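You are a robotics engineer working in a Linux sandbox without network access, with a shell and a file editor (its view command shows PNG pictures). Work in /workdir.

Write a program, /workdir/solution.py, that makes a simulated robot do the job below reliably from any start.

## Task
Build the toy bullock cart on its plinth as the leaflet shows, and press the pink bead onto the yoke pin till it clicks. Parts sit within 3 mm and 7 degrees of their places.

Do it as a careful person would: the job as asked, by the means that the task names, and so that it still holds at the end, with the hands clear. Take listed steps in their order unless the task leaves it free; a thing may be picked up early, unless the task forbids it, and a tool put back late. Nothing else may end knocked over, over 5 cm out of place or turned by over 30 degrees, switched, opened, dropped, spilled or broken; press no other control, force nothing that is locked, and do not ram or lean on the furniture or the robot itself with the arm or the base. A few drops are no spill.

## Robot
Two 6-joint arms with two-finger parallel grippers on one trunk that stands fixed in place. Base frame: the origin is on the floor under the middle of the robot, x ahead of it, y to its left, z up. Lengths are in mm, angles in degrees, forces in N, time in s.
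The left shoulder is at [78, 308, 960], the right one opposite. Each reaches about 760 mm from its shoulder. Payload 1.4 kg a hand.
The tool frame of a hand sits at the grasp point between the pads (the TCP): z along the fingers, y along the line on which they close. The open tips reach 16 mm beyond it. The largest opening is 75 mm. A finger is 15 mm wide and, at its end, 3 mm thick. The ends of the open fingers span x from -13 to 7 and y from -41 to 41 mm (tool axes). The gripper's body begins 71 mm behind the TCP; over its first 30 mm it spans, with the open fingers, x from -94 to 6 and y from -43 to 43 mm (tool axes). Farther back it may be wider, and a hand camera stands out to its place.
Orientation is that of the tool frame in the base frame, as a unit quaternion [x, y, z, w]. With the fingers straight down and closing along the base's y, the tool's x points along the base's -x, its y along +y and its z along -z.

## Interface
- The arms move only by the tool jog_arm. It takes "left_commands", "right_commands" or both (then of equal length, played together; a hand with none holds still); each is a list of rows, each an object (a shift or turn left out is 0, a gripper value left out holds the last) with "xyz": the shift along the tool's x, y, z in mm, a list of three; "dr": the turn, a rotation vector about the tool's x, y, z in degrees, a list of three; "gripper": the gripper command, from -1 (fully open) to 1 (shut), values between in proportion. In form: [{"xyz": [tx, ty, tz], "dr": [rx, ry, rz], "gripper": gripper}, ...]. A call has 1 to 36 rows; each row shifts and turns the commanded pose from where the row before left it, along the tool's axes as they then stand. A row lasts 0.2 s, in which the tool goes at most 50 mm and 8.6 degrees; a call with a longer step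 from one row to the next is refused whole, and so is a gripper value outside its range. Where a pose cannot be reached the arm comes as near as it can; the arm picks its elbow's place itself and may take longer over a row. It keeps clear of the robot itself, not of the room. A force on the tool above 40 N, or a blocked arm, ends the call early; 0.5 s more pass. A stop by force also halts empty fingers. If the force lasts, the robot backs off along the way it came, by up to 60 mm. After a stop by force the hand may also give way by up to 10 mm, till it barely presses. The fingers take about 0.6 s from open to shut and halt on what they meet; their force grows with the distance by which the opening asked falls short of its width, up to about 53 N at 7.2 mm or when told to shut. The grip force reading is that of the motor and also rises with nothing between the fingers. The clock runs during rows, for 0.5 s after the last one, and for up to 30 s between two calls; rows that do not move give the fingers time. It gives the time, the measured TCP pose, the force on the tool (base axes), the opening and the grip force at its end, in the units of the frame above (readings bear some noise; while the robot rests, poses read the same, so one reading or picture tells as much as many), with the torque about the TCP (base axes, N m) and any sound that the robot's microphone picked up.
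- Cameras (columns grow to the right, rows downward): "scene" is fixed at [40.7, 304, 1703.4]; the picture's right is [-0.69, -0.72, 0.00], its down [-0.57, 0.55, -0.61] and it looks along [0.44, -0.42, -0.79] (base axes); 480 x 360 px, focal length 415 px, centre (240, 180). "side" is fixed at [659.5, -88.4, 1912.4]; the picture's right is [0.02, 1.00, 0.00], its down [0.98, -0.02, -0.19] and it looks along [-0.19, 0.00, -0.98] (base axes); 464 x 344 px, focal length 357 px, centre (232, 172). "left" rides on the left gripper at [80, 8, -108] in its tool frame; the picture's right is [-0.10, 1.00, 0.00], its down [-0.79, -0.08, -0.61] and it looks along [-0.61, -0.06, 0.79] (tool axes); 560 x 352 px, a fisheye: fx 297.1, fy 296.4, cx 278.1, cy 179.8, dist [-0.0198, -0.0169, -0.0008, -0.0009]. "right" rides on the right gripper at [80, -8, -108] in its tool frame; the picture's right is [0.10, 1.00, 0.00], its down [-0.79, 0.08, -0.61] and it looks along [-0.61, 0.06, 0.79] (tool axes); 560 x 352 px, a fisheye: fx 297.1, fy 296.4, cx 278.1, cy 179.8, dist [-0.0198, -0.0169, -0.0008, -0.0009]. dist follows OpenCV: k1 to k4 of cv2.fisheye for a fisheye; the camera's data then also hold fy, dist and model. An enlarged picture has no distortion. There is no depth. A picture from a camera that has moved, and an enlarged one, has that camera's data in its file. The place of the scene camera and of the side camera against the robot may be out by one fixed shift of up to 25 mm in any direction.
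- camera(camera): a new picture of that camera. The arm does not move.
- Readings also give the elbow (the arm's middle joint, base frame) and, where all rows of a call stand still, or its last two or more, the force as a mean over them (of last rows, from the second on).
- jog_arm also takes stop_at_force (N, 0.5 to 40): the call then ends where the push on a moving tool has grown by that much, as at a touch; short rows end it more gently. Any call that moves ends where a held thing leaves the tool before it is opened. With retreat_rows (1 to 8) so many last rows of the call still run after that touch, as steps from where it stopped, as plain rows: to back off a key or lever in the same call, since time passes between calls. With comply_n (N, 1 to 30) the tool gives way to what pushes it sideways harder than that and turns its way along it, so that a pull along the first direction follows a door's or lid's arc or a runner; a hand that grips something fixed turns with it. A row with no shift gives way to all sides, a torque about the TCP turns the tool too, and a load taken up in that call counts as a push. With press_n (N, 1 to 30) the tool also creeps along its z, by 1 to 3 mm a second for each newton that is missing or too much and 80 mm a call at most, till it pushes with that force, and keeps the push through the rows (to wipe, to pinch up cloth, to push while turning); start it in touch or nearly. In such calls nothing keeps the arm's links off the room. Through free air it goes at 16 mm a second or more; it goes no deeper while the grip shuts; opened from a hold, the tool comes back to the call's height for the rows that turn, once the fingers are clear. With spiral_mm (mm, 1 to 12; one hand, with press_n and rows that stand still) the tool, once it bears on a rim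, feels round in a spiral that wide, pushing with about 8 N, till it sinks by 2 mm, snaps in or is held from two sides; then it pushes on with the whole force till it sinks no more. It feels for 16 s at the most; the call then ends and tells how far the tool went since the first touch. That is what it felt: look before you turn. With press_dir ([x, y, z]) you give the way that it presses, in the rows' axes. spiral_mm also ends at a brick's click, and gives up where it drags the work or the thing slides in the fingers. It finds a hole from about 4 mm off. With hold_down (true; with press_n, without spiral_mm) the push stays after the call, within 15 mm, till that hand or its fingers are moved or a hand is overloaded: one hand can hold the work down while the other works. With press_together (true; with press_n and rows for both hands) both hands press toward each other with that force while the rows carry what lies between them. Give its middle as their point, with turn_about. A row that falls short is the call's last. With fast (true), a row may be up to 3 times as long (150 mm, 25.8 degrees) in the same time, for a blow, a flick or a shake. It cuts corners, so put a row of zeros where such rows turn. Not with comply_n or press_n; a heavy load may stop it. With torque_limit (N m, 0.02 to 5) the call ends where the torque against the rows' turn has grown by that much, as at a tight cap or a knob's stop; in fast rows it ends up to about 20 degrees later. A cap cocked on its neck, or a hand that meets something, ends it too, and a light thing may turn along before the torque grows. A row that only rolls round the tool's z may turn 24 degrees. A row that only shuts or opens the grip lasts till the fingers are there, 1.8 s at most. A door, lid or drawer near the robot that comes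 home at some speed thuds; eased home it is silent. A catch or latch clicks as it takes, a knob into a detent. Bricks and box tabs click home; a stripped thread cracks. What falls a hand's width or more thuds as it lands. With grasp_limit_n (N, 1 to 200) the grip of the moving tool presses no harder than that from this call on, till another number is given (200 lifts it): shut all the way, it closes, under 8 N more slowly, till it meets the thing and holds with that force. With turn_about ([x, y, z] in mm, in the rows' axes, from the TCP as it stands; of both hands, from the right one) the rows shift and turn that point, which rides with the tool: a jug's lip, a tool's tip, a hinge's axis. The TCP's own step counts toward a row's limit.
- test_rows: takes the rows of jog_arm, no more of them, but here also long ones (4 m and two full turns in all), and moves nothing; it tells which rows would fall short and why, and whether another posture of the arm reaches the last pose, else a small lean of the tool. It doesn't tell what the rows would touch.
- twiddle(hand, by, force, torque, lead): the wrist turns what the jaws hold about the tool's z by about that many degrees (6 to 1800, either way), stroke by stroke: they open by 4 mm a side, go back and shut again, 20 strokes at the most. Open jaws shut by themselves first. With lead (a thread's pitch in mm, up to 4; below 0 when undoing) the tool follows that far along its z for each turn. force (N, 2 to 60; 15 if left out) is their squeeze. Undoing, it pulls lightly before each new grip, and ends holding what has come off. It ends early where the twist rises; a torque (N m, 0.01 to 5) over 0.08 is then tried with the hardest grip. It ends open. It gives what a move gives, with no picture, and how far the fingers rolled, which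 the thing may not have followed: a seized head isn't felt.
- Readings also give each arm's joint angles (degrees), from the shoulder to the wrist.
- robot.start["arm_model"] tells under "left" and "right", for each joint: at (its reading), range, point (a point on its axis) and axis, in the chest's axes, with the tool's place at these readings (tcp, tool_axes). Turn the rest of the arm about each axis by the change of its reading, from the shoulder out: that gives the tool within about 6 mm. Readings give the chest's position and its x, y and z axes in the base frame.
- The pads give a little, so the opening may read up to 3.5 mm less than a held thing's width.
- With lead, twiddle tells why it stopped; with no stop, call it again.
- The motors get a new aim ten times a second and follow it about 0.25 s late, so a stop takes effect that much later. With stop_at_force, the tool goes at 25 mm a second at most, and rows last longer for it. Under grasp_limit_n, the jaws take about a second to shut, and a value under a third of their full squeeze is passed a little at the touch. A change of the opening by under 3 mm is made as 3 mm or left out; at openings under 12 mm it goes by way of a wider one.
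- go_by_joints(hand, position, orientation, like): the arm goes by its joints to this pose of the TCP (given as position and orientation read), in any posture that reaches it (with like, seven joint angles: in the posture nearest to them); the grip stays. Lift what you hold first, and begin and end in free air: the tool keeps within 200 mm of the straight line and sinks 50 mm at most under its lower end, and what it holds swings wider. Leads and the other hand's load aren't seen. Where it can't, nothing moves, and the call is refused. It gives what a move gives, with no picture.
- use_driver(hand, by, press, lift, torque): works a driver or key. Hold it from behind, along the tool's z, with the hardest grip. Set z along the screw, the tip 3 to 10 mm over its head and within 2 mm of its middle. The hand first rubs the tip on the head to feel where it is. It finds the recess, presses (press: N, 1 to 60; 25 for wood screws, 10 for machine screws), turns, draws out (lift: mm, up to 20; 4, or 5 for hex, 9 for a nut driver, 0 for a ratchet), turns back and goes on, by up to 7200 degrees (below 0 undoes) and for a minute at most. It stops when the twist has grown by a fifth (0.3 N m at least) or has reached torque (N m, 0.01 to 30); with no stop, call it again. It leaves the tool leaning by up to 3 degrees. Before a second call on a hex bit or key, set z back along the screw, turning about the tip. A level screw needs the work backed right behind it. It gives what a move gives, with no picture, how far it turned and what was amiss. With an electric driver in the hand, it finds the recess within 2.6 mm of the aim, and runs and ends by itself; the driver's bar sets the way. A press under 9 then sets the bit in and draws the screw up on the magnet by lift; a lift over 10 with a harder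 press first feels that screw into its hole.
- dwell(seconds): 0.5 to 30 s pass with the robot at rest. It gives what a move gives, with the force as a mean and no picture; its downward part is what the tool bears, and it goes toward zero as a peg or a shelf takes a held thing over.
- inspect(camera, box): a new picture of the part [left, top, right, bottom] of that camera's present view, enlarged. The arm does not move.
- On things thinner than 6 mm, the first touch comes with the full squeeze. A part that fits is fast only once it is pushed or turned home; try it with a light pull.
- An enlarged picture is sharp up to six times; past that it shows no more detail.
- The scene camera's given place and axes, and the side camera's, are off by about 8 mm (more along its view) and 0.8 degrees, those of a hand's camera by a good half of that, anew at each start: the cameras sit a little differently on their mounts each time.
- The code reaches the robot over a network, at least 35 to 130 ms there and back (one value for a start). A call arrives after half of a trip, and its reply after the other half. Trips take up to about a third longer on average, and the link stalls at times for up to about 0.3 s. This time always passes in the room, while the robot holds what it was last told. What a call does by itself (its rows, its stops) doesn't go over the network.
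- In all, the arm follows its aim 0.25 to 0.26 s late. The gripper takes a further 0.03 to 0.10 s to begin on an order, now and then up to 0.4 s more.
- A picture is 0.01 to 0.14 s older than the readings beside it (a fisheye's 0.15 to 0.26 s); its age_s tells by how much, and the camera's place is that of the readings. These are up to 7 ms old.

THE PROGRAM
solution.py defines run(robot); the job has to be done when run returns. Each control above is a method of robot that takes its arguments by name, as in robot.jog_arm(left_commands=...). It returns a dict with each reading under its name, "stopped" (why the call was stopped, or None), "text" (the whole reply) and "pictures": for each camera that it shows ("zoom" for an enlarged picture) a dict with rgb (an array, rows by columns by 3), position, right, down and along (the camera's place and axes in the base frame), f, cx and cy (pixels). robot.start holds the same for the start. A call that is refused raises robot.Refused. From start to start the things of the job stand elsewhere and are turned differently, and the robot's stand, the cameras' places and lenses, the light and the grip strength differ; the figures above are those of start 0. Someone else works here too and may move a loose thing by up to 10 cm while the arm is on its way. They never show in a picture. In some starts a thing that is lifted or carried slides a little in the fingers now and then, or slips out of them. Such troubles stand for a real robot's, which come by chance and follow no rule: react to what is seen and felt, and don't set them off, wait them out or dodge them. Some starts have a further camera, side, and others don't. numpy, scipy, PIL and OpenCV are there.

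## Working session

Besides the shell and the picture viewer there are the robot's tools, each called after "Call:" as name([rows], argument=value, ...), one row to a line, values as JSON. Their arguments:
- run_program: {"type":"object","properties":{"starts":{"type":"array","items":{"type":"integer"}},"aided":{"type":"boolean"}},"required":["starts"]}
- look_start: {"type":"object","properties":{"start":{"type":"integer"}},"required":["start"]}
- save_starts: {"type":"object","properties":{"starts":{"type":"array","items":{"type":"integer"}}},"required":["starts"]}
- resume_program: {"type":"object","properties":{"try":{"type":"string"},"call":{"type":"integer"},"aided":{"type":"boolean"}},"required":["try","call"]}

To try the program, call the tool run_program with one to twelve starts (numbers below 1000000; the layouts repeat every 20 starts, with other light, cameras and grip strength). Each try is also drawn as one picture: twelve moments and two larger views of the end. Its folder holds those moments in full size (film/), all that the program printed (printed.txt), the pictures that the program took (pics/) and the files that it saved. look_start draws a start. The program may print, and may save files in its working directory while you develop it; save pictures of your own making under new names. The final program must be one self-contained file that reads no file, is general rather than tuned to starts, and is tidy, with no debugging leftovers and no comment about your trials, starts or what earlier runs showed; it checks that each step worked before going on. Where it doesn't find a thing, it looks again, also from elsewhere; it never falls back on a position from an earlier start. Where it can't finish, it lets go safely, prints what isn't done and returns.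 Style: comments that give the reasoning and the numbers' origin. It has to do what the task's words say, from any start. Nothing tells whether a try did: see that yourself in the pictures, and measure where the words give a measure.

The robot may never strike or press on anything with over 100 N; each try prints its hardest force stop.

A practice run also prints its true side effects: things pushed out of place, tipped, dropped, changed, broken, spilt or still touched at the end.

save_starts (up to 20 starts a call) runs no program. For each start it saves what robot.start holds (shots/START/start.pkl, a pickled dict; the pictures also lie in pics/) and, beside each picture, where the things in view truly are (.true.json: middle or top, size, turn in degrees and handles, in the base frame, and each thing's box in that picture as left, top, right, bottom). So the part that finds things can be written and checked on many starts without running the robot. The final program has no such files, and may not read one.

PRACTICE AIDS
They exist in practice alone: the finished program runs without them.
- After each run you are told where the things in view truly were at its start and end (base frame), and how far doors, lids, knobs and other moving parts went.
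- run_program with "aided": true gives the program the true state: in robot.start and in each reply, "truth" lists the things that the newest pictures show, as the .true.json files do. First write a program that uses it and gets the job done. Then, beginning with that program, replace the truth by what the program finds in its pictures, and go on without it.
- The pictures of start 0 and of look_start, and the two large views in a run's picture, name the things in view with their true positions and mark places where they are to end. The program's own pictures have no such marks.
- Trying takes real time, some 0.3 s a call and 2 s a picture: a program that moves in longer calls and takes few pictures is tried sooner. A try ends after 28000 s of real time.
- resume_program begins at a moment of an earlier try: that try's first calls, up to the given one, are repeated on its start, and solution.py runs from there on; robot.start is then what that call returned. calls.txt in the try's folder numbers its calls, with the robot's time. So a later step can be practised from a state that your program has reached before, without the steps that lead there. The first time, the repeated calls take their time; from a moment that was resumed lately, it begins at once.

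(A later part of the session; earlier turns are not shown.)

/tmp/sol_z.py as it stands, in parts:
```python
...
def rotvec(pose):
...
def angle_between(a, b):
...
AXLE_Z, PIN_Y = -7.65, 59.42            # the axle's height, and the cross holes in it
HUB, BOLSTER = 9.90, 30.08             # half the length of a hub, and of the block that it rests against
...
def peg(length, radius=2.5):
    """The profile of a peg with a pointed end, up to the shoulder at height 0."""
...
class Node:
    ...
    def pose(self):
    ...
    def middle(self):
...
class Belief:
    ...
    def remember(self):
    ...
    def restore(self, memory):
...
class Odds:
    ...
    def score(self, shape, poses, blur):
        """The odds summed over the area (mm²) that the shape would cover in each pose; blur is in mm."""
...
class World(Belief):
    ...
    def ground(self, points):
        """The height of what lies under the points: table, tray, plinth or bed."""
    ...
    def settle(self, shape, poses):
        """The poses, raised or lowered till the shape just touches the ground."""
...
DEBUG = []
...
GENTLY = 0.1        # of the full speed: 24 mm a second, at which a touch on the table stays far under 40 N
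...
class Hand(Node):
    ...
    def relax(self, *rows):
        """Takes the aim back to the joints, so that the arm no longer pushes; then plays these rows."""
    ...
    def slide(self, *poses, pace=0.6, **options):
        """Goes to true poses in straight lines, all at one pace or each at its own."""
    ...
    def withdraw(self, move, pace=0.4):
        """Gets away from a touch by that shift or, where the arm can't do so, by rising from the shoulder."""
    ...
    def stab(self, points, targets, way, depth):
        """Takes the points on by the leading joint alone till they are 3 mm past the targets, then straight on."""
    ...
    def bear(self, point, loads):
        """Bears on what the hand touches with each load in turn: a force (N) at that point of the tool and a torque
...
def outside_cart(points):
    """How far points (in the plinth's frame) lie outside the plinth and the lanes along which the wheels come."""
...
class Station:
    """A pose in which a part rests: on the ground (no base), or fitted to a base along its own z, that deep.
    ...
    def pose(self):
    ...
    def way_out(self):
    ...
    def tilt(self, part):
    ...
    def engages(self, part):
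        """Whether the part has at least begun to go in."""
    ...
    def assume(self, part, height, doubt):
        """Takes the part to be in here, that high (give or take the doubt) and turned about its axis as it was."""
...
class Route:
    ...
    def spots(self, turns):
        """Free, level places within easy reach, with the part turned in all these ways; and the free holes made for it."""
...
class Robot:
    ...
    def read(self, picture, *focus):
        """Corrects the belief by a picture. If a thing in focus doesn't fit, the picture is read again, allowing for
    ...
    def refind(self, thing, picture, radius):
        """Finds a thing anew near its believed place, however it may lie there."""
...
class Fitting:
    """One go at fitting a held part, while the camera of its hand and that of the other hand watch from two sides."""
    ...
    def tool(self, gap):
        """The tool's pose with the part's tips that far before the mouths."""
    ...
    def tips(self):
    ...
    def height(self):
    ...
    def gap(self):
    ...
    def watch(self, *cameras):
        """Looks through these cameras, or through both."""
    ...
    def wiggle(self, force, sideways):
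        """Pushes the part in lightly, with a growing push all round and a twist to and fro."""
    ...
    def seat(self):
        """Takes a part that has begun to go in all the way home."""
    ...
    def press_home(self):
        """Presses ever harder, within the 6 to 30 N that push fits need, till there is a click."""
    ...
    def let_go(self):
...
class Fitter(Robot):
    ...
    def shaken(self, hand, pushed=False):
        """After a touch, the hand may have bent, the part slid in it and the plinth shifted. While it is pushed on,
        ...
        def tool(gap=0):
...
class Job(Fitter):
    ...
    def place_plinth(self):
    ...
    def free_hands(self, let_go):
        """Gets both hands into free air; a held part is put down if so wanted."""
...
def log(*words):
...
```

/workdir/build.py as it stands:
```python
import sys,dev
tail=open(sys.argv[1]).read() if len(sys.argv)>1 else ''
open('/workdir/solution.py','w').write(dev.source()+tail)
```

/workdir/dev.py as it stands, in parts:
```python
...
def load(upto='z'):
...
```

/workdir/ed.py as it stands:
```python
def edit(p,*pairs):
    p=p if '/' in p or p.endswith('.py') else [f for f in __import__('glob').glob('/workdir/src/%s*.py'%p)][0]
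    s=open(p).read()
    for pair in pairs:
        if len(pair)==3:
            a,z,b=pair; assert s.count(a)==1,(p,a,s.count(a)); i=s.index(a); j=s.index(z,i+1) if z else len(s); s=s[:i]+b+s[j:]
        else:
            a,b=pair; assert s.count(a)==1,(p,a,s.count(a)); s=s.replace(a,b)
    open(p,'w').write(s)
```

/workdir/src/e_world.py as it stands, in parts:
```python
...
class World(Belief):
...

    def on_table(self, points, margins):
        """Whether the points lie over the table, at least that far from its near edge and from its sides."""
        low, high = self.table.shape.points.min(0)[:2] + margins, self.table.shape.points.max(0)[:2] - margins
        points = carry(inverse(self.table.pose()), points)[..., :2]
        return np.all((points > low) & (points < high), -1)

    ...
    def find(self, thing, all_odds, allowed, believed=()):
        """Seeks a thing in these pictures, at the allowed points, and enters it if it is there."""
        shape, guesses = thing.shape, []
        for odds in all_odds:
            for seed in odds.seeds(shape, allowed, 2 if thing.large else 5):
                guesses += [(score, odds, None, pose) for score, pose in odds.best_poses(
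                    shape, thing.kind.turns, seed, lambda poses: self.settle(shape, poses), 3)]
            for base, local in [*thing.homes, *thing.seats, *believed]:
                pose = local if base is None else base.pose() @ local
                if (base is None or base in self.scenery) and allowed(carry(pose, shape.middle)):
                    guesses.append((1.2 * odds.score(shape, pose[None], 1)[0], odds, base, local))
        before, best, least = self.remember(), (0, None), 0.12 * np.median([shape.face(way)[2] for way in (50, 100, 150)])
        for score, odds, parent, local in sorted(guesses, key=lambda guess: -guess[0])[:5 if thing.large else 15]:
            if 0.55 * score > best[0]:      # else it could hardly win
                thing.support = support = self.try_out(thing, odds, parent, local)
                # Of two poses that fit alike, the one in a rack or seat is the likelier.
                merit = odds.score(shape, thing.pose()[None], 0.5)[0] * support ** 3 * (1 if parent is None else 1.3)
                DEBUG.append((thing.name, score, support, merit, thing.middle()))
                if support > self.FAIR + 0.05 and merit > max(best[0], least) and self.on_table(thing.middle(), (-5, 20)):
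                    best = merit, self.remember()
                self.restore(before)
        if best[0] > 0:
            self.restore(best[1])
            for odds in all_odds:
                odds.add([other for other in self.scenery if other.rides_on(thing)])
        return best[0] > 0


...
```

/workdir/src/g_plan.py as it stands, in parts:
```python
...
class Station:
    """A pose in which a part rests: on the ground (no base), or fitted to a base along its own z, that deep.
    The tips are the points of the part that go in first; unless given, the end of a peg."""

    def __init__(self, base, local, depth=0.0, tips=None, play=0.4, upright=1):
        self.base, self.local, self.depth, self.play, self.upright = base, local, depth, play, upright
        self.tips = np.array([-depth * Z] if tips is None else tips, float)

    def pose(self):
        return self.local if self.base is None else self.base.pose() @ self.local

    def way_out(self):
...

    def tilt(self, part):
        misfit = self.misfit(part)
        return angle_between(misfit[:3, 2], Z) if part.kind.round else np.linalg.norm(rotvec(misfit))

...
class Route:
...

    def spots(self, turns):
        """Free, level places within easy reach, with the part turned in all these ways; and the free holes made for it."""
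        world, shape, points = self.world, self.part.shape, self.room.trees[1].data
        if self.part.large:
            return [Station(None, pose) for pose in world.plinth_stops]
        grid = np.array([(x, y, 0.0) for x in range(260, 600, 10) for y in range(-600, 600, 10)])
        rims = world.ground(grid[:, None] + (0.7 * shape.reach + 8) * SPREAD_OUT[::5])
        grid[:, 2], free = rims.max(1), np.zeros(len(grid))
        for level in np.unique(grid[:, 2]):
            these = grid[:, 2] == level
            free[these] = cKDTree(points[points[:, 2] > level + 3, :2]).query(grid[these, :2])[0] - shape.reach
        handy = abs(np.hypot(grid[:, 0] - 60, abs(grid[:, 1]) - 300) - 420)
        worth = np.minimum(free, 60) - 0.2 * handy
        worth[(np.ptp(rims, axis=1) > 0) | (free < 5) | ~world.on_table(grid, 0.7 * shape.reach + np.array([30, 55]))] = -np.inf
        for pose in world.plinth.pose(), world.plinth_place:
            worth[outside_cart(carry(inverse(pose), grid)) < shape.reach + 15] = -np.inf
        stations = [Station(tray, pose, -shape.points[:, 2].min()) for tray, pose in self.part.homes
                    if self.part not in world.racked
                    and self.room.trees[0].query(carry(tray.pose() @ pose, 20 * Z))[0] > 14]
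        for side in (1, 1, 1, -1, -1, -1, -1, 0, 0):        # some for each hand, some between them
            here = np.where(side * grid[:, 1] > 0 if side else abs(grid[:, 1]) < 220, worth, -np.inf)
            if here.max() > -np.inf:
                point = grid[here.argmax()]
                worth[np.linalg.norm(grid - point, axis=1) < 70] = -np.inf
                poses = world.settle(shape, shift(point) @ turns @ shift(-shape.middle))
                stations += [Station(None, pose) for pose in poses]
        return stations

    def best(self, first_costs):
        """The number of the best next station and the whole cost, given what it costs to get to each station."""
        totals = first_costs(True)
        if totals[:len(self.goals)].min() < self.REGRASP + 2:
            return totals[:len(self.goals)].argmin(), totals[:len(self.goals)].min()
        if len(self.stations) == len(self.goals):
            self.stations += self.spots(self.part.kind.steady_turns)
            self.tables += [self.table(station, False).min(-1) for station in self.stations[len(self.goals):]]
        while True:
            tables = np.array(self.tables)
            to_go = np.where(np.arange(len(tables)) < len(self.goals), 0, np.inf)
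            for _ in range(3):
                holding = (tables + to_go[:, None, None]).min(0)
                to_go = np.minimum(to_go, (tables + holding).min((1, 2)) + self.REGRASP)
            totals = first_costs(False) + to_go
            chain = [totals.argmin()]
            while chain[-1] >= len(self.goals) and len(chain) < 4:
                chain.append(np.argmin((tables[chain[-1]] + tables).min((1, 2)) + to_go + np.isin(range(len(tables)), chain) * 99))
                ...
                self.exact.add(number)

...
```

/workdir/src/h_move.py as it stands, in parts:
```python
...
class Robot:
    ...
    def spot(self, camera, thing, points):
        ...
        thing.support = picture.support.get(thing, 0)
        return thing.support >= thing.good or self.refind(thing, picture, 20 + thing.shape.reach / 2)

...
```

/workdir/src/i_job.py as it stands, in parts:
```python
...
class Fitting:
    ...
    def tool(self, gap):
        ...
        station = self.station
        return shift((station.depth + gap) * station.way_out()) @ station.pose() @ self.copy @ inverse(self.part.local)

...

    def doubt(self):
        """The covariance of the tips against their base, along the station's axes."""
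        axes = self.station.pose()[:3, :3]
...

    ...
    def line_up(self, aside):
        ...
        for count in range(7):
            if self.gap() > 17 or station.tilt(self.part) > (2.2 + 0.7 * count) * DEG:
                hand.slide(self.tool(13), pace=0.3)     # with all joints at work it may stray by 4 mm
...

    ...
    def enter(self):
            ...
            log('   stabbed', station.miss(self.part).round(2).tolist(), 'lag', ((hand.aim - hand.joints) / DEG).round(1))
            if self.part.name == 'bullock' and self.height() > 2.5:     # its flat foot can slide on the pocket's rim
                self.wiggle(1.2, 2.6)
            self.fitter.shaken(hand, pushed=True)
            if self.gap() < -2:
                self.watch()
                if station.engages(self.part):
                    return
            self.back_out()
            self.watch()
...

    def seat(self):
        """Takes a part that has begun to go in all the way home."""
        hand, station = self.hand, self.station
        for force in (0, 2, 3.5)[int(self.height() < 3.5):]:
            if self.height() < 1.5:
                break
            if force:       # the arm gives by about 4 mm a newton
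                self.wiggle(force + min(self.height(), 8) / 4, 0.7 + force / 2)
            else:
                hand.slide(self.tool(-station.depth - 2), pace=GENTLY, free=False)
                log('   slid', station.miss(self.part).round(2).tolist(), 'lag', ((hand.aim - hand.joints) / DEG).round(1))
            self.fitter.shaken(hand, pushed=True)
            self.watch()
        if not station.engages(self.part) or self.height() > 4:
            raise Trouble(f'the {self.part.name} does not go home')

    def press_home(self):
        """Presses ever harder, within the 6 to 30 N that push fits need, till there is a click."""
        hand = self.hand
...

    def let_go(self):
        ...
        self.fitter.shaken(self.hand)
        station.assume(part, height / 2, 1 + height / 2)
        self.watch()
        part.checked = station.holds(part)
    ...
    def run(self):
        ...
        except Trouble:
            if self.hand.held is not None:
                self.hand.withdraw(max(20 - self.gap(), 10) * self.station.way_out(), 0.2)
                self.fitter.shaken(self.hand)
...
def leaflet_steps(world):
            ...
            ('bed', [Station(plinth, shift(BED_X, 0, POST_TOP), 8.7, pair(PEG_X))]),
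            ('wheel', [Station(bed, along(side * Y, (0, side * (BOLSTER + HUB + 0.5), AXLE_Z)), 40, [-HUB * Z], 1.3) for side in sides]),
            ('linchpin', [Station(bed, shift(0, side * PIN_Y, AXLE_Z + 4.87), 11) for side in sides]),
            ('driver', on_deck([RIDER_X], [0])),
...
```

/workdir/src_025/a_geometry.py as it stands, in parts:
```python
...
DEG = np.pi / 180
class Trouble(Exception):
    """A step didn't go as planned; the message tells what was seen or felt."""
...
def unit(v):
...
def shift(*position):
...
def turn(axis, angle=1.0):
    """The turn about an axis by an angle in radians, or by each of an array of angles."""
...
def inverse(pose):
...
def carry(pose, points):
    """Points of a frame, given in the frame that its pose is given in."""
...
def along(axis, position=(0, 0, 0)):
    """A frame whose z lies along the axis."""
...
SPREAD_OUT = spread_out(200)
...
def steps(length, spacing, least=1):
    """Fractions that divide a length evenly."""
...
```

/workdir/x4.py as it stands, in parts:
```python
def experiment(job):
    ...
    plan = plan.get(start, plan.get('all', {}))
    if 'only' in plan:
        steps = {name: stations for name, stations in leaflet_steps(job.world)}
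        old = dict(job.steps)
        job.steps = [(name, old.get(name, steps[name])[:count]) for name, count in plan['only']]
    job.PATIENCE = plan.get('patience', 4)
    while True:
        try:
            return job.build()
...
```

View /workdir/v/a.png

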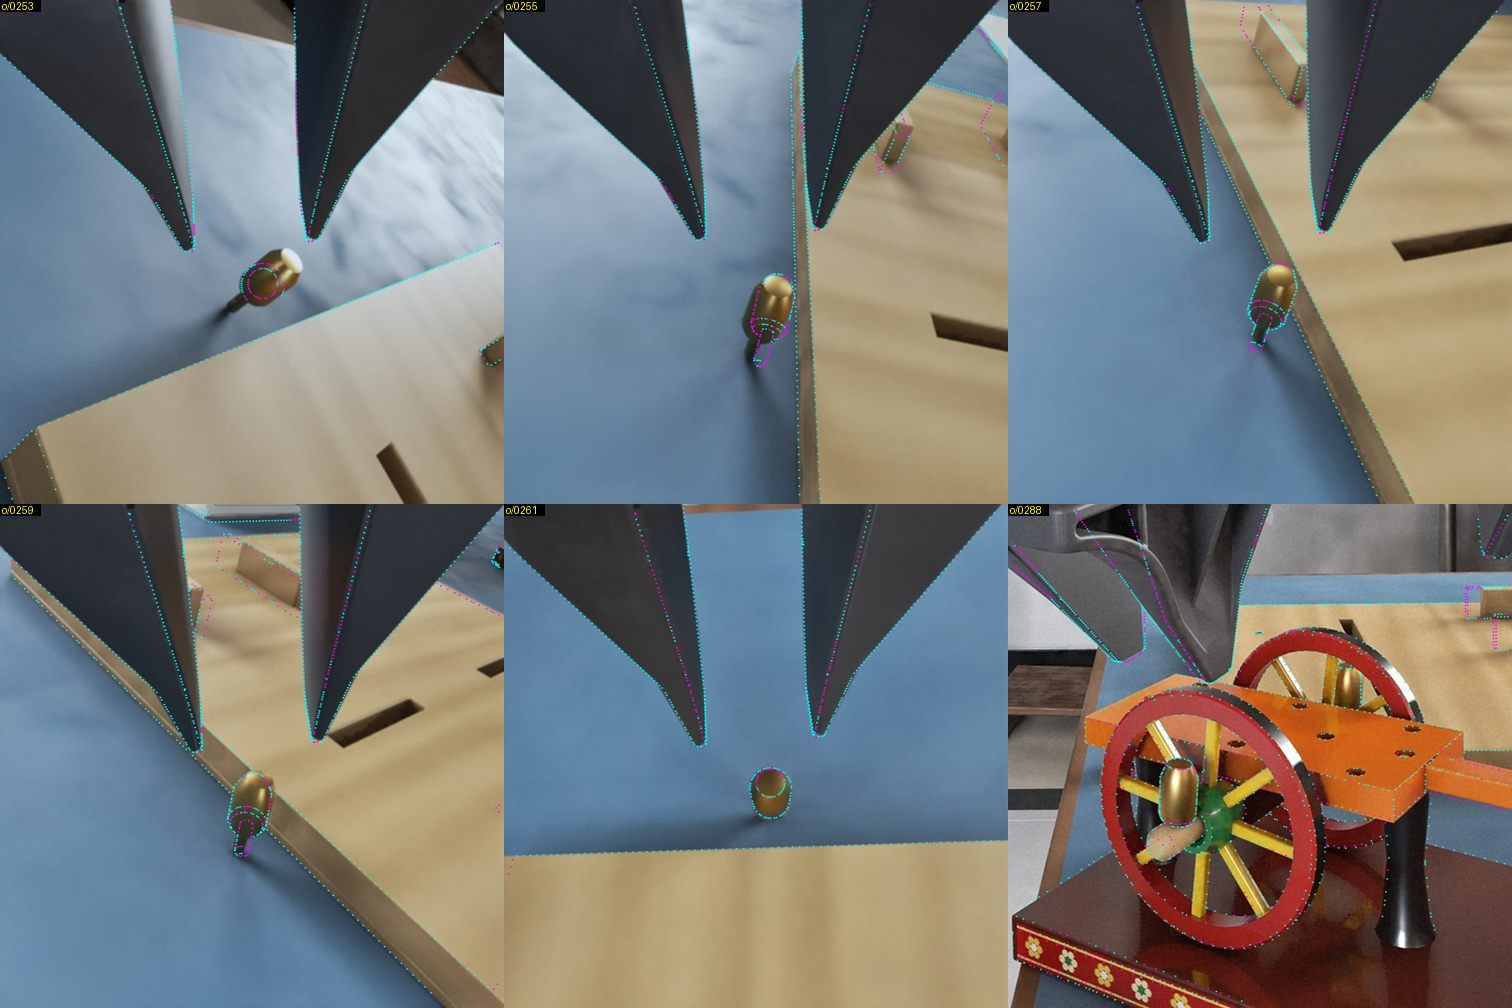

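```bash
cd /workdir
python - <<'E'
from ed import edit
edit('e',("""    def on_table(self, points, margins):""",'''    def overhang(self, thing):
        """How far a loose thing's middle lies beyond all that it could rest on. From one side, a turned part looks
        much the same whether it leans toward the camera or away; only a pose that it can keep is likely."""
        points = carry(thing.pose(), thing.shape.points)
        heights = np.maximum(points[:, 2] - self.ground(points), 0)
        feet = points[heights < heights.min() + 1.5 + 0.15 * thing.shape.reach] - thing.middle()
        return max(0, -(feet[:, :2] @ unit(SPREAD_OUT[::9, :2]).T).max(0).min()) * (thing.parent is None)

    def on_table(self, points, margins):'''),
("""                # Of two poses that fit alike""","                self.restore(before)","""                merit = odds.score(shape, thing.pose()[None], 0.5)[0] * support ** 3
                DEBUG.append((thing.name, score, support, merit, thing.middle()))
                if support > self.FAIR + 0.05 and merit > least and self.on_table(thing.middle(), (-5, 20)):
                    # Of two poses that fit alike, the one in a rack or seat is the likelier.
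                    merit *= max(0.4, 1 - self.overhang(thing) / 8) if parent is None else 1.3
                    if merit > best[0]:
                        best = merit, self.remember()
"""))
edit('h',("return thing.support >= thing.good or self.refind(thing, picture, 20 + thing.shape.reach / 2)",
"return (thing.support >= thing.good and self.world.overhang(thing) < 4) or self.refind(thing, picture, 20 + thing.shape.reach / 2)"))
edit('g',("""    The tips are the points of the part that go in first; unless given, the end of a peg.\"\"\"
""","""    The tips are the points of the part that go in first; unless given, the end of a peg. It goes in askew by the
    pose so named; upright tells how much it matters that the tool is.\"\"\"
"""),
("""play=0.4, upright=1):
        self.base, self.local, self.depth, self.play, self.upright = base, local, depth, play, upright""",
"""play=0.4, askew=np.eye(4), upright=1):
        self.base, self.local, self.depth, self.play, self.askew, self.upright = base, local, depth, play, askew, upright"""),
("""    def tilt(self, part):
        misfit = self.misfit(part)
""","""    def tilt(self, part, wanted=np.eye(4)):
        misfit = inverse(wanted) @ self.misfit(part)
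"""))
edit('i',("station.pose() @ self.copy @ inverse(self.part.local)","station.pose() @ station.askew @ self.copy @ inverse(self.part.local)"),
("""    def doubt(self):
        \"\"\"The covariance of the tips""","""    def inside(self):
        \"\"\"Whether the part is in so far that it would stay. It is then never pulled out again: if it is tilted,
        it locks in its hole and takes the cart along.\"\"\"
        miss = self.station.miss(self.part)
        return -8 < self.height() < 0.58 * self.station.depth and np.linalg.norm(miss[:, :2], axis=1).max() < 4 + self.station.play

    def doubt(self):
        \"\"\"The covariance of the tips"""),
("station.tilt(self.part) > (2.2","station.tilt(self.part, station.askew) > (2.2"),
("""            if self.part.name == 'bullock' and self.height() > 2.5:     # its flat foot can slide on the pocket's rim
                self.wiggle(1.2, 2.6)
""","""            if self.height() > station.depth - 0.55 * min(station.depth, 11):       # held up on the rim: it feels about
                self.wiggle(1.2, 2.6 if self.part.name == 'bullock' else 1.7)
"""),
("""                if station.engages(self.part):
                    return
""","""                if station.engages(self.part) or self.inside():
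                    return
"""),
("    def seat(self):","    def press_home(self):",'''    def seat(self):
        """Takes a part that has begun to go in home, or so near that its weight does the rest."""
        hand, station = self.hand, self.station
        falls = station.way_out()[2]
        for count, force in enumerate((0, 0, 2, 3.5)[(falls > 0.5) + (self.height() < 3.5):]):
            if station.miss(self.part)[:, 2].mean() < 1.5 + falls * (0.8 + 0.5 * count):
                break
            if force:       # the arm gives by about 4 mm a newton
                self.wiggle(force + min(self.height(), 8) / 4, 0.7 + force / 2)
            else:
                hand.slide(*[self.tool(self.gap() + 3)] * count, self.tool(-station.depth - 2), pace=GENTLY, free=False)
                log('   slid', station.miss(self.part).round(2).tolist(), 'lag', ((hand.aim - hand.joints) / DEG).round(1))
            self.fitter.shaken(hand, pushed=True)
            self.watch()
        if not self.inside():
            raise Trouble(f'the {self.part.name} does not go home')

'''),
("""        station.assume(part, height / 2, 1 + height / 2)
""","""        fall = height * station.way_out()[2] / 2
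        station.assume(part, height - fall, 1 + fall)
"""),
("""            if self.hand.held is not None:
                self.hand.withdraw(max""","""            if self.hand.held is not None and self.inside():
                self.let_go()
            elif self.hand.held is not None:
                self.hand.withdraw(max"""),
("""            ('wheel', [Station(bed, along(side * Y, (0, side * (BOLSTER + HUB + 0.5), AXLE_Z)), 40, [-HUB * Z], 1.3) for side in sides]),
""","""            # A hub that scrapes along the top of the axle catches in the cross hole, so the wheel leans outward as it comes.
            ('wheel', [Station(bed, along(side * Y, (0, side * (BOLSTER + HUB + 0.5), AXLE_Z)), 40, [-HUB * Z], 1.3,
                               shift(-0.7 * side, 0, -HUB) @ turn(Y, -5 * DEG * side) @ shift(HUB * Z)) for side in sides]),
"""))
E
grep -n "SPREAD_OUT =" -B3 -A3 src/a_geometry.py; python -c "
import dev,numpy as np
globals().update(dev.load()); d=unit(SPREAD_OUT[::9,:2]); print(np.sort(np.arctan2(d[:,1],d[:,0])/DEG).round())"
```

```text
87-    return np.c_[np.sqrt(1 - z * z) * np.cos(angle), np.sqrt(1 - z * z) * np.sin(angle), z]
88-
89-
90:SPREAD_OUT = spread_out(200)
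91-
92-
93-# ---------------------------------------------------------------- solids
[-179. -156. -135. -133. -112.  -90.  -89.  -67.  -45.  -44.  -22.    0.
    1.   23.   46.   68.   69.   91.  113.  114.  136.  158.  159.]
```

```bash
cd /workdir && python - <<'E'
from ed import edit
edit('x4.py',("""    if 'only' in plan:
""","""    if 'only' in plan:
        if not job.plinth_ready:
            try:
                job.place_plinth()
            except Trouble as trouble:
                log('TROUBLE', trouble); job.free_hands(False); job.place_plinth()
"""))
s=open('x4.py').read()
open('x6.py','w').write('''

def press_test(self):
    import os
    hand, station = self.hand, self.station
    two = os.getcwd().endswith('start4')
    log('   lean', angle_between(hand.pose()[:3, 2], -Z) / DEG, (hand.joints / DEG).round())
    if two and station.upright == 1:
        self.wiggle(3, 1.2); self.fitter.shaken(hand); self.watch()
        station.upright = 8
        self.let_go()
        raise Trouble('loose')
    for force in (4, 8, 12, 17, 23, 30):
        start = hand.joints
        hand.bear(self.tips()[0], [np.r_[-force * station.way_out(), 0, 0, 0]])
        r = hand.robot.last
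        log('   pressed', force, station.miss(self.part).round(2).tolist(), (rotvec(station.misfit(self.part)) / DEG).round(1), hand.clicked, 'moved', ((hand.joints - start) / DEG).round(1), 'lag', ((hand.aim - hand.joints) / DEG).round(1), r[hand.name + '_ft_force'], r['text'][:200].replace('\\n', ' '))
        self.fitter.shaken(hand)
        self.watch(self.watcher or hand.camera)
        if hand.clicked:
            break
    hand.relax()
    self.fitter.shaken(hand)
    if not hand.clicked:
        raise Trouble(f'the {self.part.name} does not click')


Fitting.press_home = press_test
'''+s)
E
echo '{"limit":9000,"all":{"patience":3,"skip":1,"only":[["bed",1],["yoke",1],["bead",1]]}}' > plan.json; export OMP_NUM_THREADS=1 OPENBLAS_NUM_THREADS=1; python - <<'E'
import re
s=open('/workdir/fake.py').read()
E
(timeout 300 python fake.py x6.py 4 & timeout 300 python fake.py x4.py 9; wait) 2>&1 | cut -c1-200 | tail -20; python build.py x6.py
```

```text
FAILED ValueError('operands could not be broadcast together with shapes (2,1922) (0,) ') fitted 0 calls 22 t 34
FAILED TypeError('slice indices must be integers or None or have an __index__ method') fitted 0 calls 60 t 102
```

```bash
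cd /workdir && tail -22 runs/fake_start4/log.txt | cut -c1-200; tail -22 runs/fake_start9/log.txt | cut -c1-200
```

```text
  File "solution.py", line 2757, in experiment
    return job.build()
           ~~~~~~~~~^^
  File "solution.py", line 2691, in build
    passed = step()
  File "solution.py", line 2675, in <lambda>
    return name, lambda: self.add_part(name, stations)
                         ~~~~~~~~~~~~~^^^^^^^^^^^^^^^^
  File "solution.py", line 2624, in add_part
    station = there[0] if there else self.bring(part, free)
                                     ~~~~~~~~~~^^^^^^^^^^^^
  File "solution.py", line 2493, in bring
    Fitting(self, hand, station, copy).run()
    ~~~~~~~~~~~~~~~~~~~~~~~~~~~~~~~~~~~~~~^^
  File "solution.py", line 2347, in run
    self.seat()
    ~~~~~~~~~^^
  File "solution.py", line 2297, in seat
    for count, force in enumerate((0, 0, 2, 3.5)[(falls > 0.5) + (self.height() < 3.5):]):
                                  ~~~~~~~~~~~~~~^^^^^^^^^^^^^^^^^^^^^^^^^^^^^^^^^^^^^^^^
TypeError: slice indices must be integers or None or have an __index__ method
[60 102/41] FAILED TypeError('slice indices must be integers or None or have an __index__ method')
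    ~~~~~~~~~~~~~~~~^^
  File "solution.py", line 2609, in place_plinth
    self.bring(part, None)
    ~~~~~~~~~~^^^^^^^^^^^^
  File "solution.py", line 2484, in bring
    hand, route = self.grasp(part, begun or goals)
                  ~~~~~~~~~~^^^^^^^^^^^^^^^^^^^^^^
  File "solution.py", line 2407, in grasp
    hand, route, width, grasp = self.reach_for(part, goals)
                                ~~~~~~~~~~~~~~^^^^^^^^^^^^^
  File "solution.py", line 2384, in reach_for
    choice = route.pick(rest)
  File "solution.py", line 1837, in pick
    number, cost = self.best(lambda _: (table.min(-1) + np.array(self.tables)).min((1, 2)))
                   ~~~~~~~~~^^^^^^^^^^^^^^^^^^^^^^^^^^^^^^^^^^^^^^^^^^^^^^^^^^^^^^^^^^^^^^^
  File "solution.py", line 1807, in best
    totals = first_costs(True)
  File "solution.py", line 1837, in <lambda>
    number, cost = self.best(lambda _: (table.min(-1) + np.array(self.tables)).min((1, 2)))
                                        ~~~~~~~~~~~~~~^~~~~~~~~~~~~~~~~~~~~~~
ValueError: operands could not be broadcast together with shapes (2,1922) (0,) 
[22 34/38] FAILED ValueError('operands could not be broadcast together with shapes (2,1922) (0,) ')
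```

```bash
cd /workdir && python - <<'E'
from ed import edit
edit('i',("[(falls > 0.5) + (self.height() < 3.5):]","[int(falls > 0.5) + int(self.height() < 3.5):]"))
edit('g',("    def spots(self, turns):","    def best(self, first_costs):",'''    def spots(self, turns):
        """Free, level places within easy reach, with the part turned in these ways; and the free holes made for it."""
        world, shape, cell = self.world, self.part.shape, 5
        if self.part.large:
            return [Station(None, pose) for pose in world.plinth_stops]
        grid = np.stack(np.meshgrid(np.arange(150, 800, cell), np.arange(-750, 750, cell), 0.0, indexing='ij'), -1)[:, :, 0]
        grid[..., 2] = levels = world.ground(grid)
        clear = world.on_table(grid, (22, 45)) & (levels == cv2.blur(levels, (3, 3)).round(2).clip(levels - 0.01, levels + 0.01).round(9))
        for pose in world.plinth.pose(), world.plinth_place:
            clear &= outside_cart(carry(inverse(pose), grid)) > 8

        def cells(points):
            return tuple(np.moveaxis(np.clip(np.round((points - grid[0, 0])[..., :2] / cell), 0, np.array(levels.shape) - 1), -1, 0).astype(int))

        points = self.room.trees[1].data
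        clear[cells(points[points[:, 2] > levels[cells(points)] + 3])] = False
        room = cell * cv2.distanceTransform(np.uint8(clear), cv2.DIST_L2, 5)
        places, turns = grid[::2, ::2][room[::2, ::2] > 8], turns @ shift(-shape.middle)
        handy = abs(np.hypot(places[:, 0] - 60, abs(places[:, 1]) - 300) - 420)
        places, handy = places[handy < 200], handy[handy < 200]
        outlines = carry(turns, shape.points[(steps(40, 1) * len(shape.points)).astype(int)])
        free = np.array([room[cells(places[:, None] + outline)].min(1) for outline in outlines])
        worth = np.where(free.max(0) > 8, np.minimum(free, 50).mean(0) - 0.2 * handy, -np.inf)
        stations = [Station(tray, pose, -shape.points[:, 2].min()) for tray, pose in self.part.homes
                    if self.part not in world.racked
                    and self.room.trees[0].query(carry(tray.pose() @ pose, 20 * Z))[0] > 14]
        for side in (1, 1, 1, -1, -1, -1, -1, 0, 0):        # some for each hand, some between them
            here = np.where(side * places[:, 1] > 0 if side else abs(places[:, 1]) < 220, worth, -np.inf)
            if here.max(initial=-np.inf) > -np.inf:
                best = here.argmax()
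                worth[np.linalg.norm(places - places[best], axis=1) < 70] = -np.inf
                stations += [Station(None, pose) for pose in world.settle(shape, shift(places[best]) @ turns[free[:, best] > 8])]
        if not stations:
            raise Trouble(f'there is no room to put the {self.part.name} down')
        return stations

'''))
edit('g',("(levels == cv2.blur(levels, (3, 3)).round(2).clip(levels - 0.01, levels + 0.01).round(9))","(levels == cv2.erode(levels, None))"))
E
sed -n 60,135p src/a_geometry.py | head -40; sed -n 175,222p src/a_geometry.py
```

```text
    return shift(step[3:]) @ turn(step[:3])


def adjoint(pose):
    """Maps a small motion in a frame's own axes to the same motion about the origin of the outer frame."""
    rotation = pose[:3, :3]
    return np.block([[rotation, np.zeros((3, 3))], [np.cross(pose[:3, 3], rotation.T).T, rotation]])


def along(axis, position=(0, 0, 0)):
    """A frame whose z lies along the axis."""
    z = unit(axis)
    x = unit(np.cross(Y if abs(z[1]) < 0.9 else X, z))
    return frame(np.c_[x, np.cross(z, x), z], position)


def angle_between(a, b):
    return np.arccos(np.clip(np.sum(unit(a) * unit(b), -1), -1, 1))


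def dot(a, b):
    return np.einsum('...i,...i->...', a, b)


def spread_out(count):
    """Directions spread evenly over the sphere."""
    z, angle = np.linspace(-1, 1, count), np.arange(count) * np.pi * (3 - np.sqrt(5))
    return np.c_[np.sqrt(1 - z * z) * np.cos(angle), np.sqrt(1 - z * z) * np.sin(angle), z]


SPREAD_OUT = spread_out(200)


# ---------------------------------------------------------------- solids

class Lathe:
    """A turned solid. The profile runs from bottom to top as (radius, height[, paint up to here])."""

    def __init__(self, paint, profile, pose=np.eye(4)):
        self.pose, self.paints = pose, []
            for t in steps(length, self.grain):
                out = ring(radius + t * wider, self.grain, 3, 0.37 * t)
                self.skin.append(np.c_[base + t * higher * axis + (radius + t * wider) * out,
                                       outward * out + upward * axis, np.full(len(out), paint)])
            if abs(outward) > 0.2 and length > 0.2:
                ts = steps(length, self.spacing)
                self.flanks += [np.array([[*(base + t * higher * axis), *axis, radius + t * wider, outward, upward,
                                           side, length / len(ts)] for t in ts]) for side in (1, -1)]
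            if radius > 0 and (i > 0 or np.allclose(profile[0], profile[-1])):
                out = ring(radius, self.spacing, 16)
                sharp = normals[i - 1] @ normals[i] < np.cos(28 * DEG) or lathe.paints[i - 1] != paint
                self.creases.append(np.c_[base + radius * out, np.cross(axis, out),
                                          normals[i - 1, 0] * out + normals[i - 1, 1] * axis, outward * out + upward * axis,
                                          np.tile([sharp, 2 * np.pi * radius / len(out)], (len(out), 1))])

    def add_block(self, block):
        corners, hull = block.corners, ConvexHull(block.corners)
        faces = {}
        for plane in hull.equations:
            faces[tuple(np.flatnonzero(abs(corners @ plane[:3] + plane[3]) < 1e-6))] = plane
        faces = sorted(faces.items())
        self.planes.append(np.array([faces[i % len(faces)][1] for i in range(16)]))
        middle = corners.mean(0)
        self.blocks.append([*middle, np.linalg.norm(corners - middle, axis=1).max(), block.paint])
        for (one, plane), (other, next_plane) in itertools.combinations(faces, 2):
            ends = corners[sorted(set(one) & set(other))]
            if len(ends) == 2:
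                length = np.linalg.norm(ends[1] - ends[0])
                ts = steps(length, self.spacing)
                sharp = plane[:3] @ next_plane[:3] < np.cos(28 * DEG)
                self.creases.append(np.c_[ends[0] + np.outer(ts, ends[1] - ends[0]), np.tile(
                    [*unit(ends[1] - ends[0]), *plane[:3], *next_plane[:3], sharp, length / len(ts)], (len(ts), 1))])
                ts = steps(length, self.grain)
                self.skin.append(np.c_[ends[0] + np.outer(ts, ends[1] - ends[0]), np.tile(
                    [*unit(plane[:3] + next_plane[:3]), block.paint], (len(ts), 1))])
        for members, plane in faces:
            face = along(plane[:3], corners[members[0]])
            flat = carry(inverse(face), corners[list(members)])
            low, size = flat.min(0), np.ptp(flat, axis=0)
            grid = np.meshgrid(*[low[k] + size[k] * steps(size[k], self.grain) for k in (0, 1)], [0])
            points = carry(face, np.stack(grid, -1).reshape(-1, 3))
            points = points[(points @ hull.equations[:, :3].T + hull.equations[:, 3]).max(1) < 1e-6]
            self.skin.append(np.c_[points, np.tile([*plane[:3], block.paint], (len(points), 1))])

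    def outline(self, eye):
        """Points and tangents of all edges, whether each may show from the eye, and the length it stands for."""
        c, f = self.creases, self.flanks
        one, other = dot(eye - c[:, :3], c[:, 6:9]) > 0, dot(eye - c[:, :3], c[:, 9:12]) > 0
```

```bash
cd /workdir && python - <<'E'
from ed import edit
edit('g',("""        if not stations:
            raise Trouble(f'there is no room to put the {self.part.name} down')
        return stations""","        return stations"),
("""            self.goals = goals = spots[::len(spots) // 17 + 1]
""","""            self.goals = goals = spots[::len(spots) // 17 + 1]
            if not goals:
                raise Trouble(f'there is no room to put the {part.name} down')
"""))
E
export OMP_NUM_THREADS=1 OPENBLAS_NUM_THREADS=1; (timeout 300 python fake.py x6.py 4 & timeout 300 python fake.py x4.py 9; wait) 2>&1 | cut -c1-200 | tail -20; grep "pick\|put\|plinth to" runs/fake_start[49]/log.txt | cut -c1-200; python build.py x6.py
```

```text
61 the bed does not sit right
94 the bed does not sit right
109 the bed does not sit right
109 giving up on bed
FAILED Trouble(Trouble('the bed does not sit right')) fitted 0 calls 109 t 176
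77 the bed does not sit right
103 the bed does not sit right
133 the yoke does not sit right
161 the yoke does not sit right
193 the bead does not click
214 the bead does not click
252 the bead does not click
252 giving up on bead
DONE fitted 2 calls 264 t 398
runs/fake_start4/log.txt:[22 36/32] plinth to [475. -30. 740.] [  0.   0. -35.] cost 146 stay 340 of 75
runs/fake_start4/log.txt:[22 36/32] pick plinth right cost 1.7 direct w 15.8 at [589.  -3. 803.] z [ 0.6   0.29 -0.74] grasp [-19.  -2.  63.] q [28. 56. 72.  9.  2. -1.]
runs/fake_start4/log.txt:[31 56/33] put plinth at [475. -30. 740.] up [0. 0. 1.] z [ 0.07  0.68 -0.73]
runs/fake_start4/log.txt:[37 65/34] pick bed left cost 5.6 direct w 9.7 at [564. 338. 781.] z [ 0.31  0.   -0.95] grasp [ -0. -50.   5.] q [ 3. 54. 71. 37. -0.  7.]
runs/fake_start4/log.txt:[64 110/42] pick bed right cost 0.0 direct w 60.0 at [399.  22. 808.] z [ 0.07 -0.05 -1.  ] grasp [-20.   0.   7.] q [39. 50. 75. 53. -4. 70.]
runs/fake_start4/log.txt:[96 153/50] pick bed left cost 0.0 direct w 60.0 at [399.  22. 809.] z [ 0.07 -0.07 -0.99] grasp [-20.   0.   7.] q [-40.  50.  73.  53.  -0.  -1.]
runs/fake_start9/log.txt:[22 35/34] plinth to [379.   8. 740.] [  0.   0. -20.] cost 72 stay 127 of 94
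runs/fake_start9/log.txt:[22 35/35] pick bullock left cost 4.6 direct w 6.8 at [364. -66. 769.] z [ 0.03 -0.4  -0.92] grasp [-24.  14.  24.] q [-51.  48.  85.  28. -10.  34.]
runs/fake_start9/log.txt:[31 49/36] put bullock at [366. 613. 753.] up [-0. -1.  0.] z [ 0.01  0.4  -0.91]
runs/fake_start9/log.txt:[37 62/38] pick plinth left cost 0.0 direct w 15.8 at [453.  70. 804.] z [-0.07 -0.08 -0.99] grasp [-20.   0.  64.] q [-36.  50.  73.  58.  -4.  95.]
runs/fake_start9/log.txt:[45 79/39] put plinth at [379.   8. 740.] up [0. 0. 1.] z [ 0.05 -0.09 -1.  ]
runs/fake_start9/log.txt:[51 88/40] pick bed left cost 0.2 direct w 60.0 at [506. 453. 784.] z [-0.03 -0.1  -0.99] grasp [-20.   0.   7.] q [14. 53. 72. 57. -4. 99.]
runs/fake_start9/log.txt:[79 122/47] pick bed right cost 0.0 direct w 60.0 at [292.  38. 810.] z [ 0.08 -0.01 -1.  ] grasp [-20.   0.   7.] q [51. 41. 89. 48. -5. 70.]
runs/fake_start9/log.txt:[105 158/56] pick yoke right cost 4.0 direct w 11.4 at [ 535. -151.  777.] z [-0.03  0.5  -0.87] grasp [-28.   0.  13.] q [ 13.  59.  63.  52.  29. -82.]
runs/fake_start9/log.txt:[135 190/69] pick yoke right cost 1.3 direct w 11.4 at [455. -58. 815.] z [ 0.08  0.27 -0.96] grasp [35.  0.  6.] q [ 31.  47.  76.  44.  10. -39.]
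runs/fake_start9/log.txt:[166 224/84] pick bead right cost 13.7 direct w 15.1 at [ 398. -411.  761.] z [-0.31  0.12 -0.94] grasp [13.  3. 12.] q [-13.  58.  75.  65.   1. -46.]
runs/fake_start9/log.txt:[215 317/98] put bead at [ 460. -310.  764.] up [0. 1. 0.] z [ 0.   -0.21 -0.98]
runs/fake_start9/log.txt:[225 331/102] pick bead right cost 7.7 direct w 15.1 at [ 460. -294.  776.] z [ 0.   -0.4  -0.92] grasp [12.  3. 15.] q [ 16.  51.  90.  45. -24. -74.]
runs/fake_start9/log.txt:[253 380/108] put bead at [ 460. -310.  764.] up [0. 1. 0.] z [ 0.01 -0.4  -0.92]
```

```bash
cd /workdir && (export OMP_NUM_THREADS=1 OPENBLAS_NUM_THREADS=1; nohup sh -c 'for s in 0 1 2 3 7 8 9 10 11 12 13 14 16 17 18 19; do nice -n 19 python dry.py $s > /tmp/dry_$s.txt 2>&1; done' >/dev/null 2>&1 &) ; sleep 1; echo started
```

```text
started
```

Call:
run_program(starts=[4,9], aided=true)

```text
start 4: the program ran to its end; ended at 521 s after 294 calls; force stops 0; side effects: none; picture: runs/027_start4/film.png
truly, at the start (base frame, mm): cart plinth middle [588.0, -34.0, 777.0], turned -94.0 degrees; brass linchpin middle [421.0, 424.0, 746.0], turned 171.0 degrees; cart side rail middle [542.0, -274.0, 768.0], turned -91.0 degrees; cart wheel middle [497.0, 206.0, 785.0], turned -90.0 degrees; cart wheel middle [497.0, 331.0, 785.0], turned -90.0 degrees; brass linchpin middle [377.0, 110.0, 746.0], turned 78.0 degrees; cart side rail middle [587.0, -275.0, 768.0], turned -91.0 degrees; red cart stake middle [437.0, -280.0, 777.0], turned 89.0 degrees; wooden bullock middle [631.0, -539.0, 753.0], turned -7.0 degrees; yellow cart stake middle [438.0, -230.0, 777.0], turned 89.0 degrees; red cart stake middle [436.0, -330.0, 777.0], turned 89.0 degrees; red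 cart stake middle [488.0, -231.0, 777.0], turned 89.0 degrees; cart bed middle [612.0, 268.0, 782.0], turned -90.0 degrees; yellow cart stake middle [486.0, -331.0, 777.0], turned 89.0 degrees; red cart stake middle [487.0, -281.0, 777.0], turned 89.0 degrees; toy milk churn middle [455.0, -385.0, 775.0], turned 89.0 degrees
truly, at the end (base frame, mm): cart plinth middle [404.0, -59.0, 777.0], turned -90.0 degrees; brass linchpin middle [421.0, 424.0, 746.0], turned 171.0 degrees; cart side rail middle [542.0, -275.0, 768.0], turned -91.0 degrees; cart wheel middle [497.0, 206.0, 785.0], turned -90.0 degrees; cart wheel middle [497.0, 331.0, 785.0], turned -90.0 degrees; brass linchpin middle [448.0, -443.0, 762.0], turned -152.0 degrees; cart side rail middle [590.0, -268.0, 768.0], turned -87.0 degrees; red cart stake middle [437.0, -281.0, 777.0], turned 89.0 degrees; wooden bullock middle [631.0, -539.0, 753.0], turned -7.0 degrees; yellow cart stake middle [438.0, -231.0, 777.0], turned 89.0 degrees; red cart stake middle [436.0, -331.0, 777.0], turned 89.0 degrees; red cart stake middle [488.0, -232.0, 777.0], turned 89.0 degrees; cart bed middle [404.0, -44.0, 812.0], turned -90.0 degrees; yellow cart stake middle [486.0, -332.0, 777.0], turned 89.0 degrees; red cart stake middle [487.0, -282.0, 777.0], turned 89.0 degrees; toy milk churn middle [455.0, -386.0, 775.0], turned 89.0 degrees
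180 loose
185 the bead is not between the fingers
215 the bead does not click
215 giving up on bead
233 audit bed
233 audit yoke
233 not all parts are seen in their places
DONE fitted 2 calls 294 t 521

start 9: the program ran to its end; ended at 310 s after 159 calls; force stops 0; side effects: none; picture: runs/027_start9/film.png
truly, at the start (base frame, mm): cart plinth middle [455.0, 43.0, 777.0], turned -89.0 degrees; brass linchpin middle [481.0, 214.0, 755.0], turned 8.0 degrees; cart side rail middle [448.0, -193.0, 768.0], turned -86.0 degrees; cart wheel middle [395.0, 306.0, 785.0], turned -90.0 degrees; cart wheel middle [395.0, 431.0, 785.0], turned -90.0 degrees; brass linchpin middle [462.0, 517.0, 755.0], turned -62.0 degrees; cart side rail middle [493.0, -190.0, 768.0], turned -86.0 degrees; red cart stake middle [344.0, -209.0, 777.0], turned 94.0 degrees; wooden bullock middle [555.0, -338.0, 798.0], turned 28.0 degrees; yellow cart stake middle [340.0, -159.0, 777.0], turned 94.0 degrees; red cart stake middle [347.0, -258.0, 777.0], turned 94.0 degrees; red cart stake middle [390.0, -155.0, 777.0], turned 94.0 degrees; cart bed middle [510.0, 368.0, 782.0], turned -90.0 degrees; yellow cart stake middle [397.0, -255.0, 777.0], turned 94.0 degrees; red cart stake middle [393.0, -205.0, 777.0], turned 94.0 degrees; toy milk churn middle [251.0, -246.0, 753.0], turned -83.0 degrees
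truly, at the end (base frame, mm): cart plinth middle [369.0, 38.0, 777.0], turned 125.0 degrees; brass linchpin middle [481.0, 214.0, 755.0], turned 8.0 degrees; cart side rail middle [448.0, -193.0, 768.0], turned -86.0 degrees; cart wheel middle [395.0, 306.0, 785.0], turned -90.0 degrees; cart wheel middle [395.0, 431.0, 785.0], turned -90.0 degrees; brass linchpin middle [462.0, 517.0, 755.0], turned -62.0 degrees; cart side rail middle [493.0, -190.0, 768.0], turned -86.0 degrees; red cart stake middle [344.0, -209.0, 777.0], turned 94.0 degrees; wooden bullock middle [555.0, -338.0, 798.0], turned 28.0 degrees; yellow cart stake middle [340.0, -159.0, 777.0], turned 94.0 degrees; red cart stake middle [347.0, -258.0, 777.0], turned 94.0 degrees; red cart stake middle [390.0, -155.0, 777.0], turned 94.0 degrees; cart bed middle [378.0, 25.0, 812.0], turned 125.0 degrees; yellow cart stake middle [397.0, -255.0, 777.0], turned 94.0 degrees; red cart stake middle [393.0, -205.0, 777.0], turned 94.0 degrees; toy milk churn middle [251.0, -246.0, 753.0], turned -83.0 degrees
125 something holds the left arm up
137 the fingers do not get round the bead
155 the fingers do not get round the bead
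155 giving up on bead
DONE fitted 2 calls 159 t 310
```

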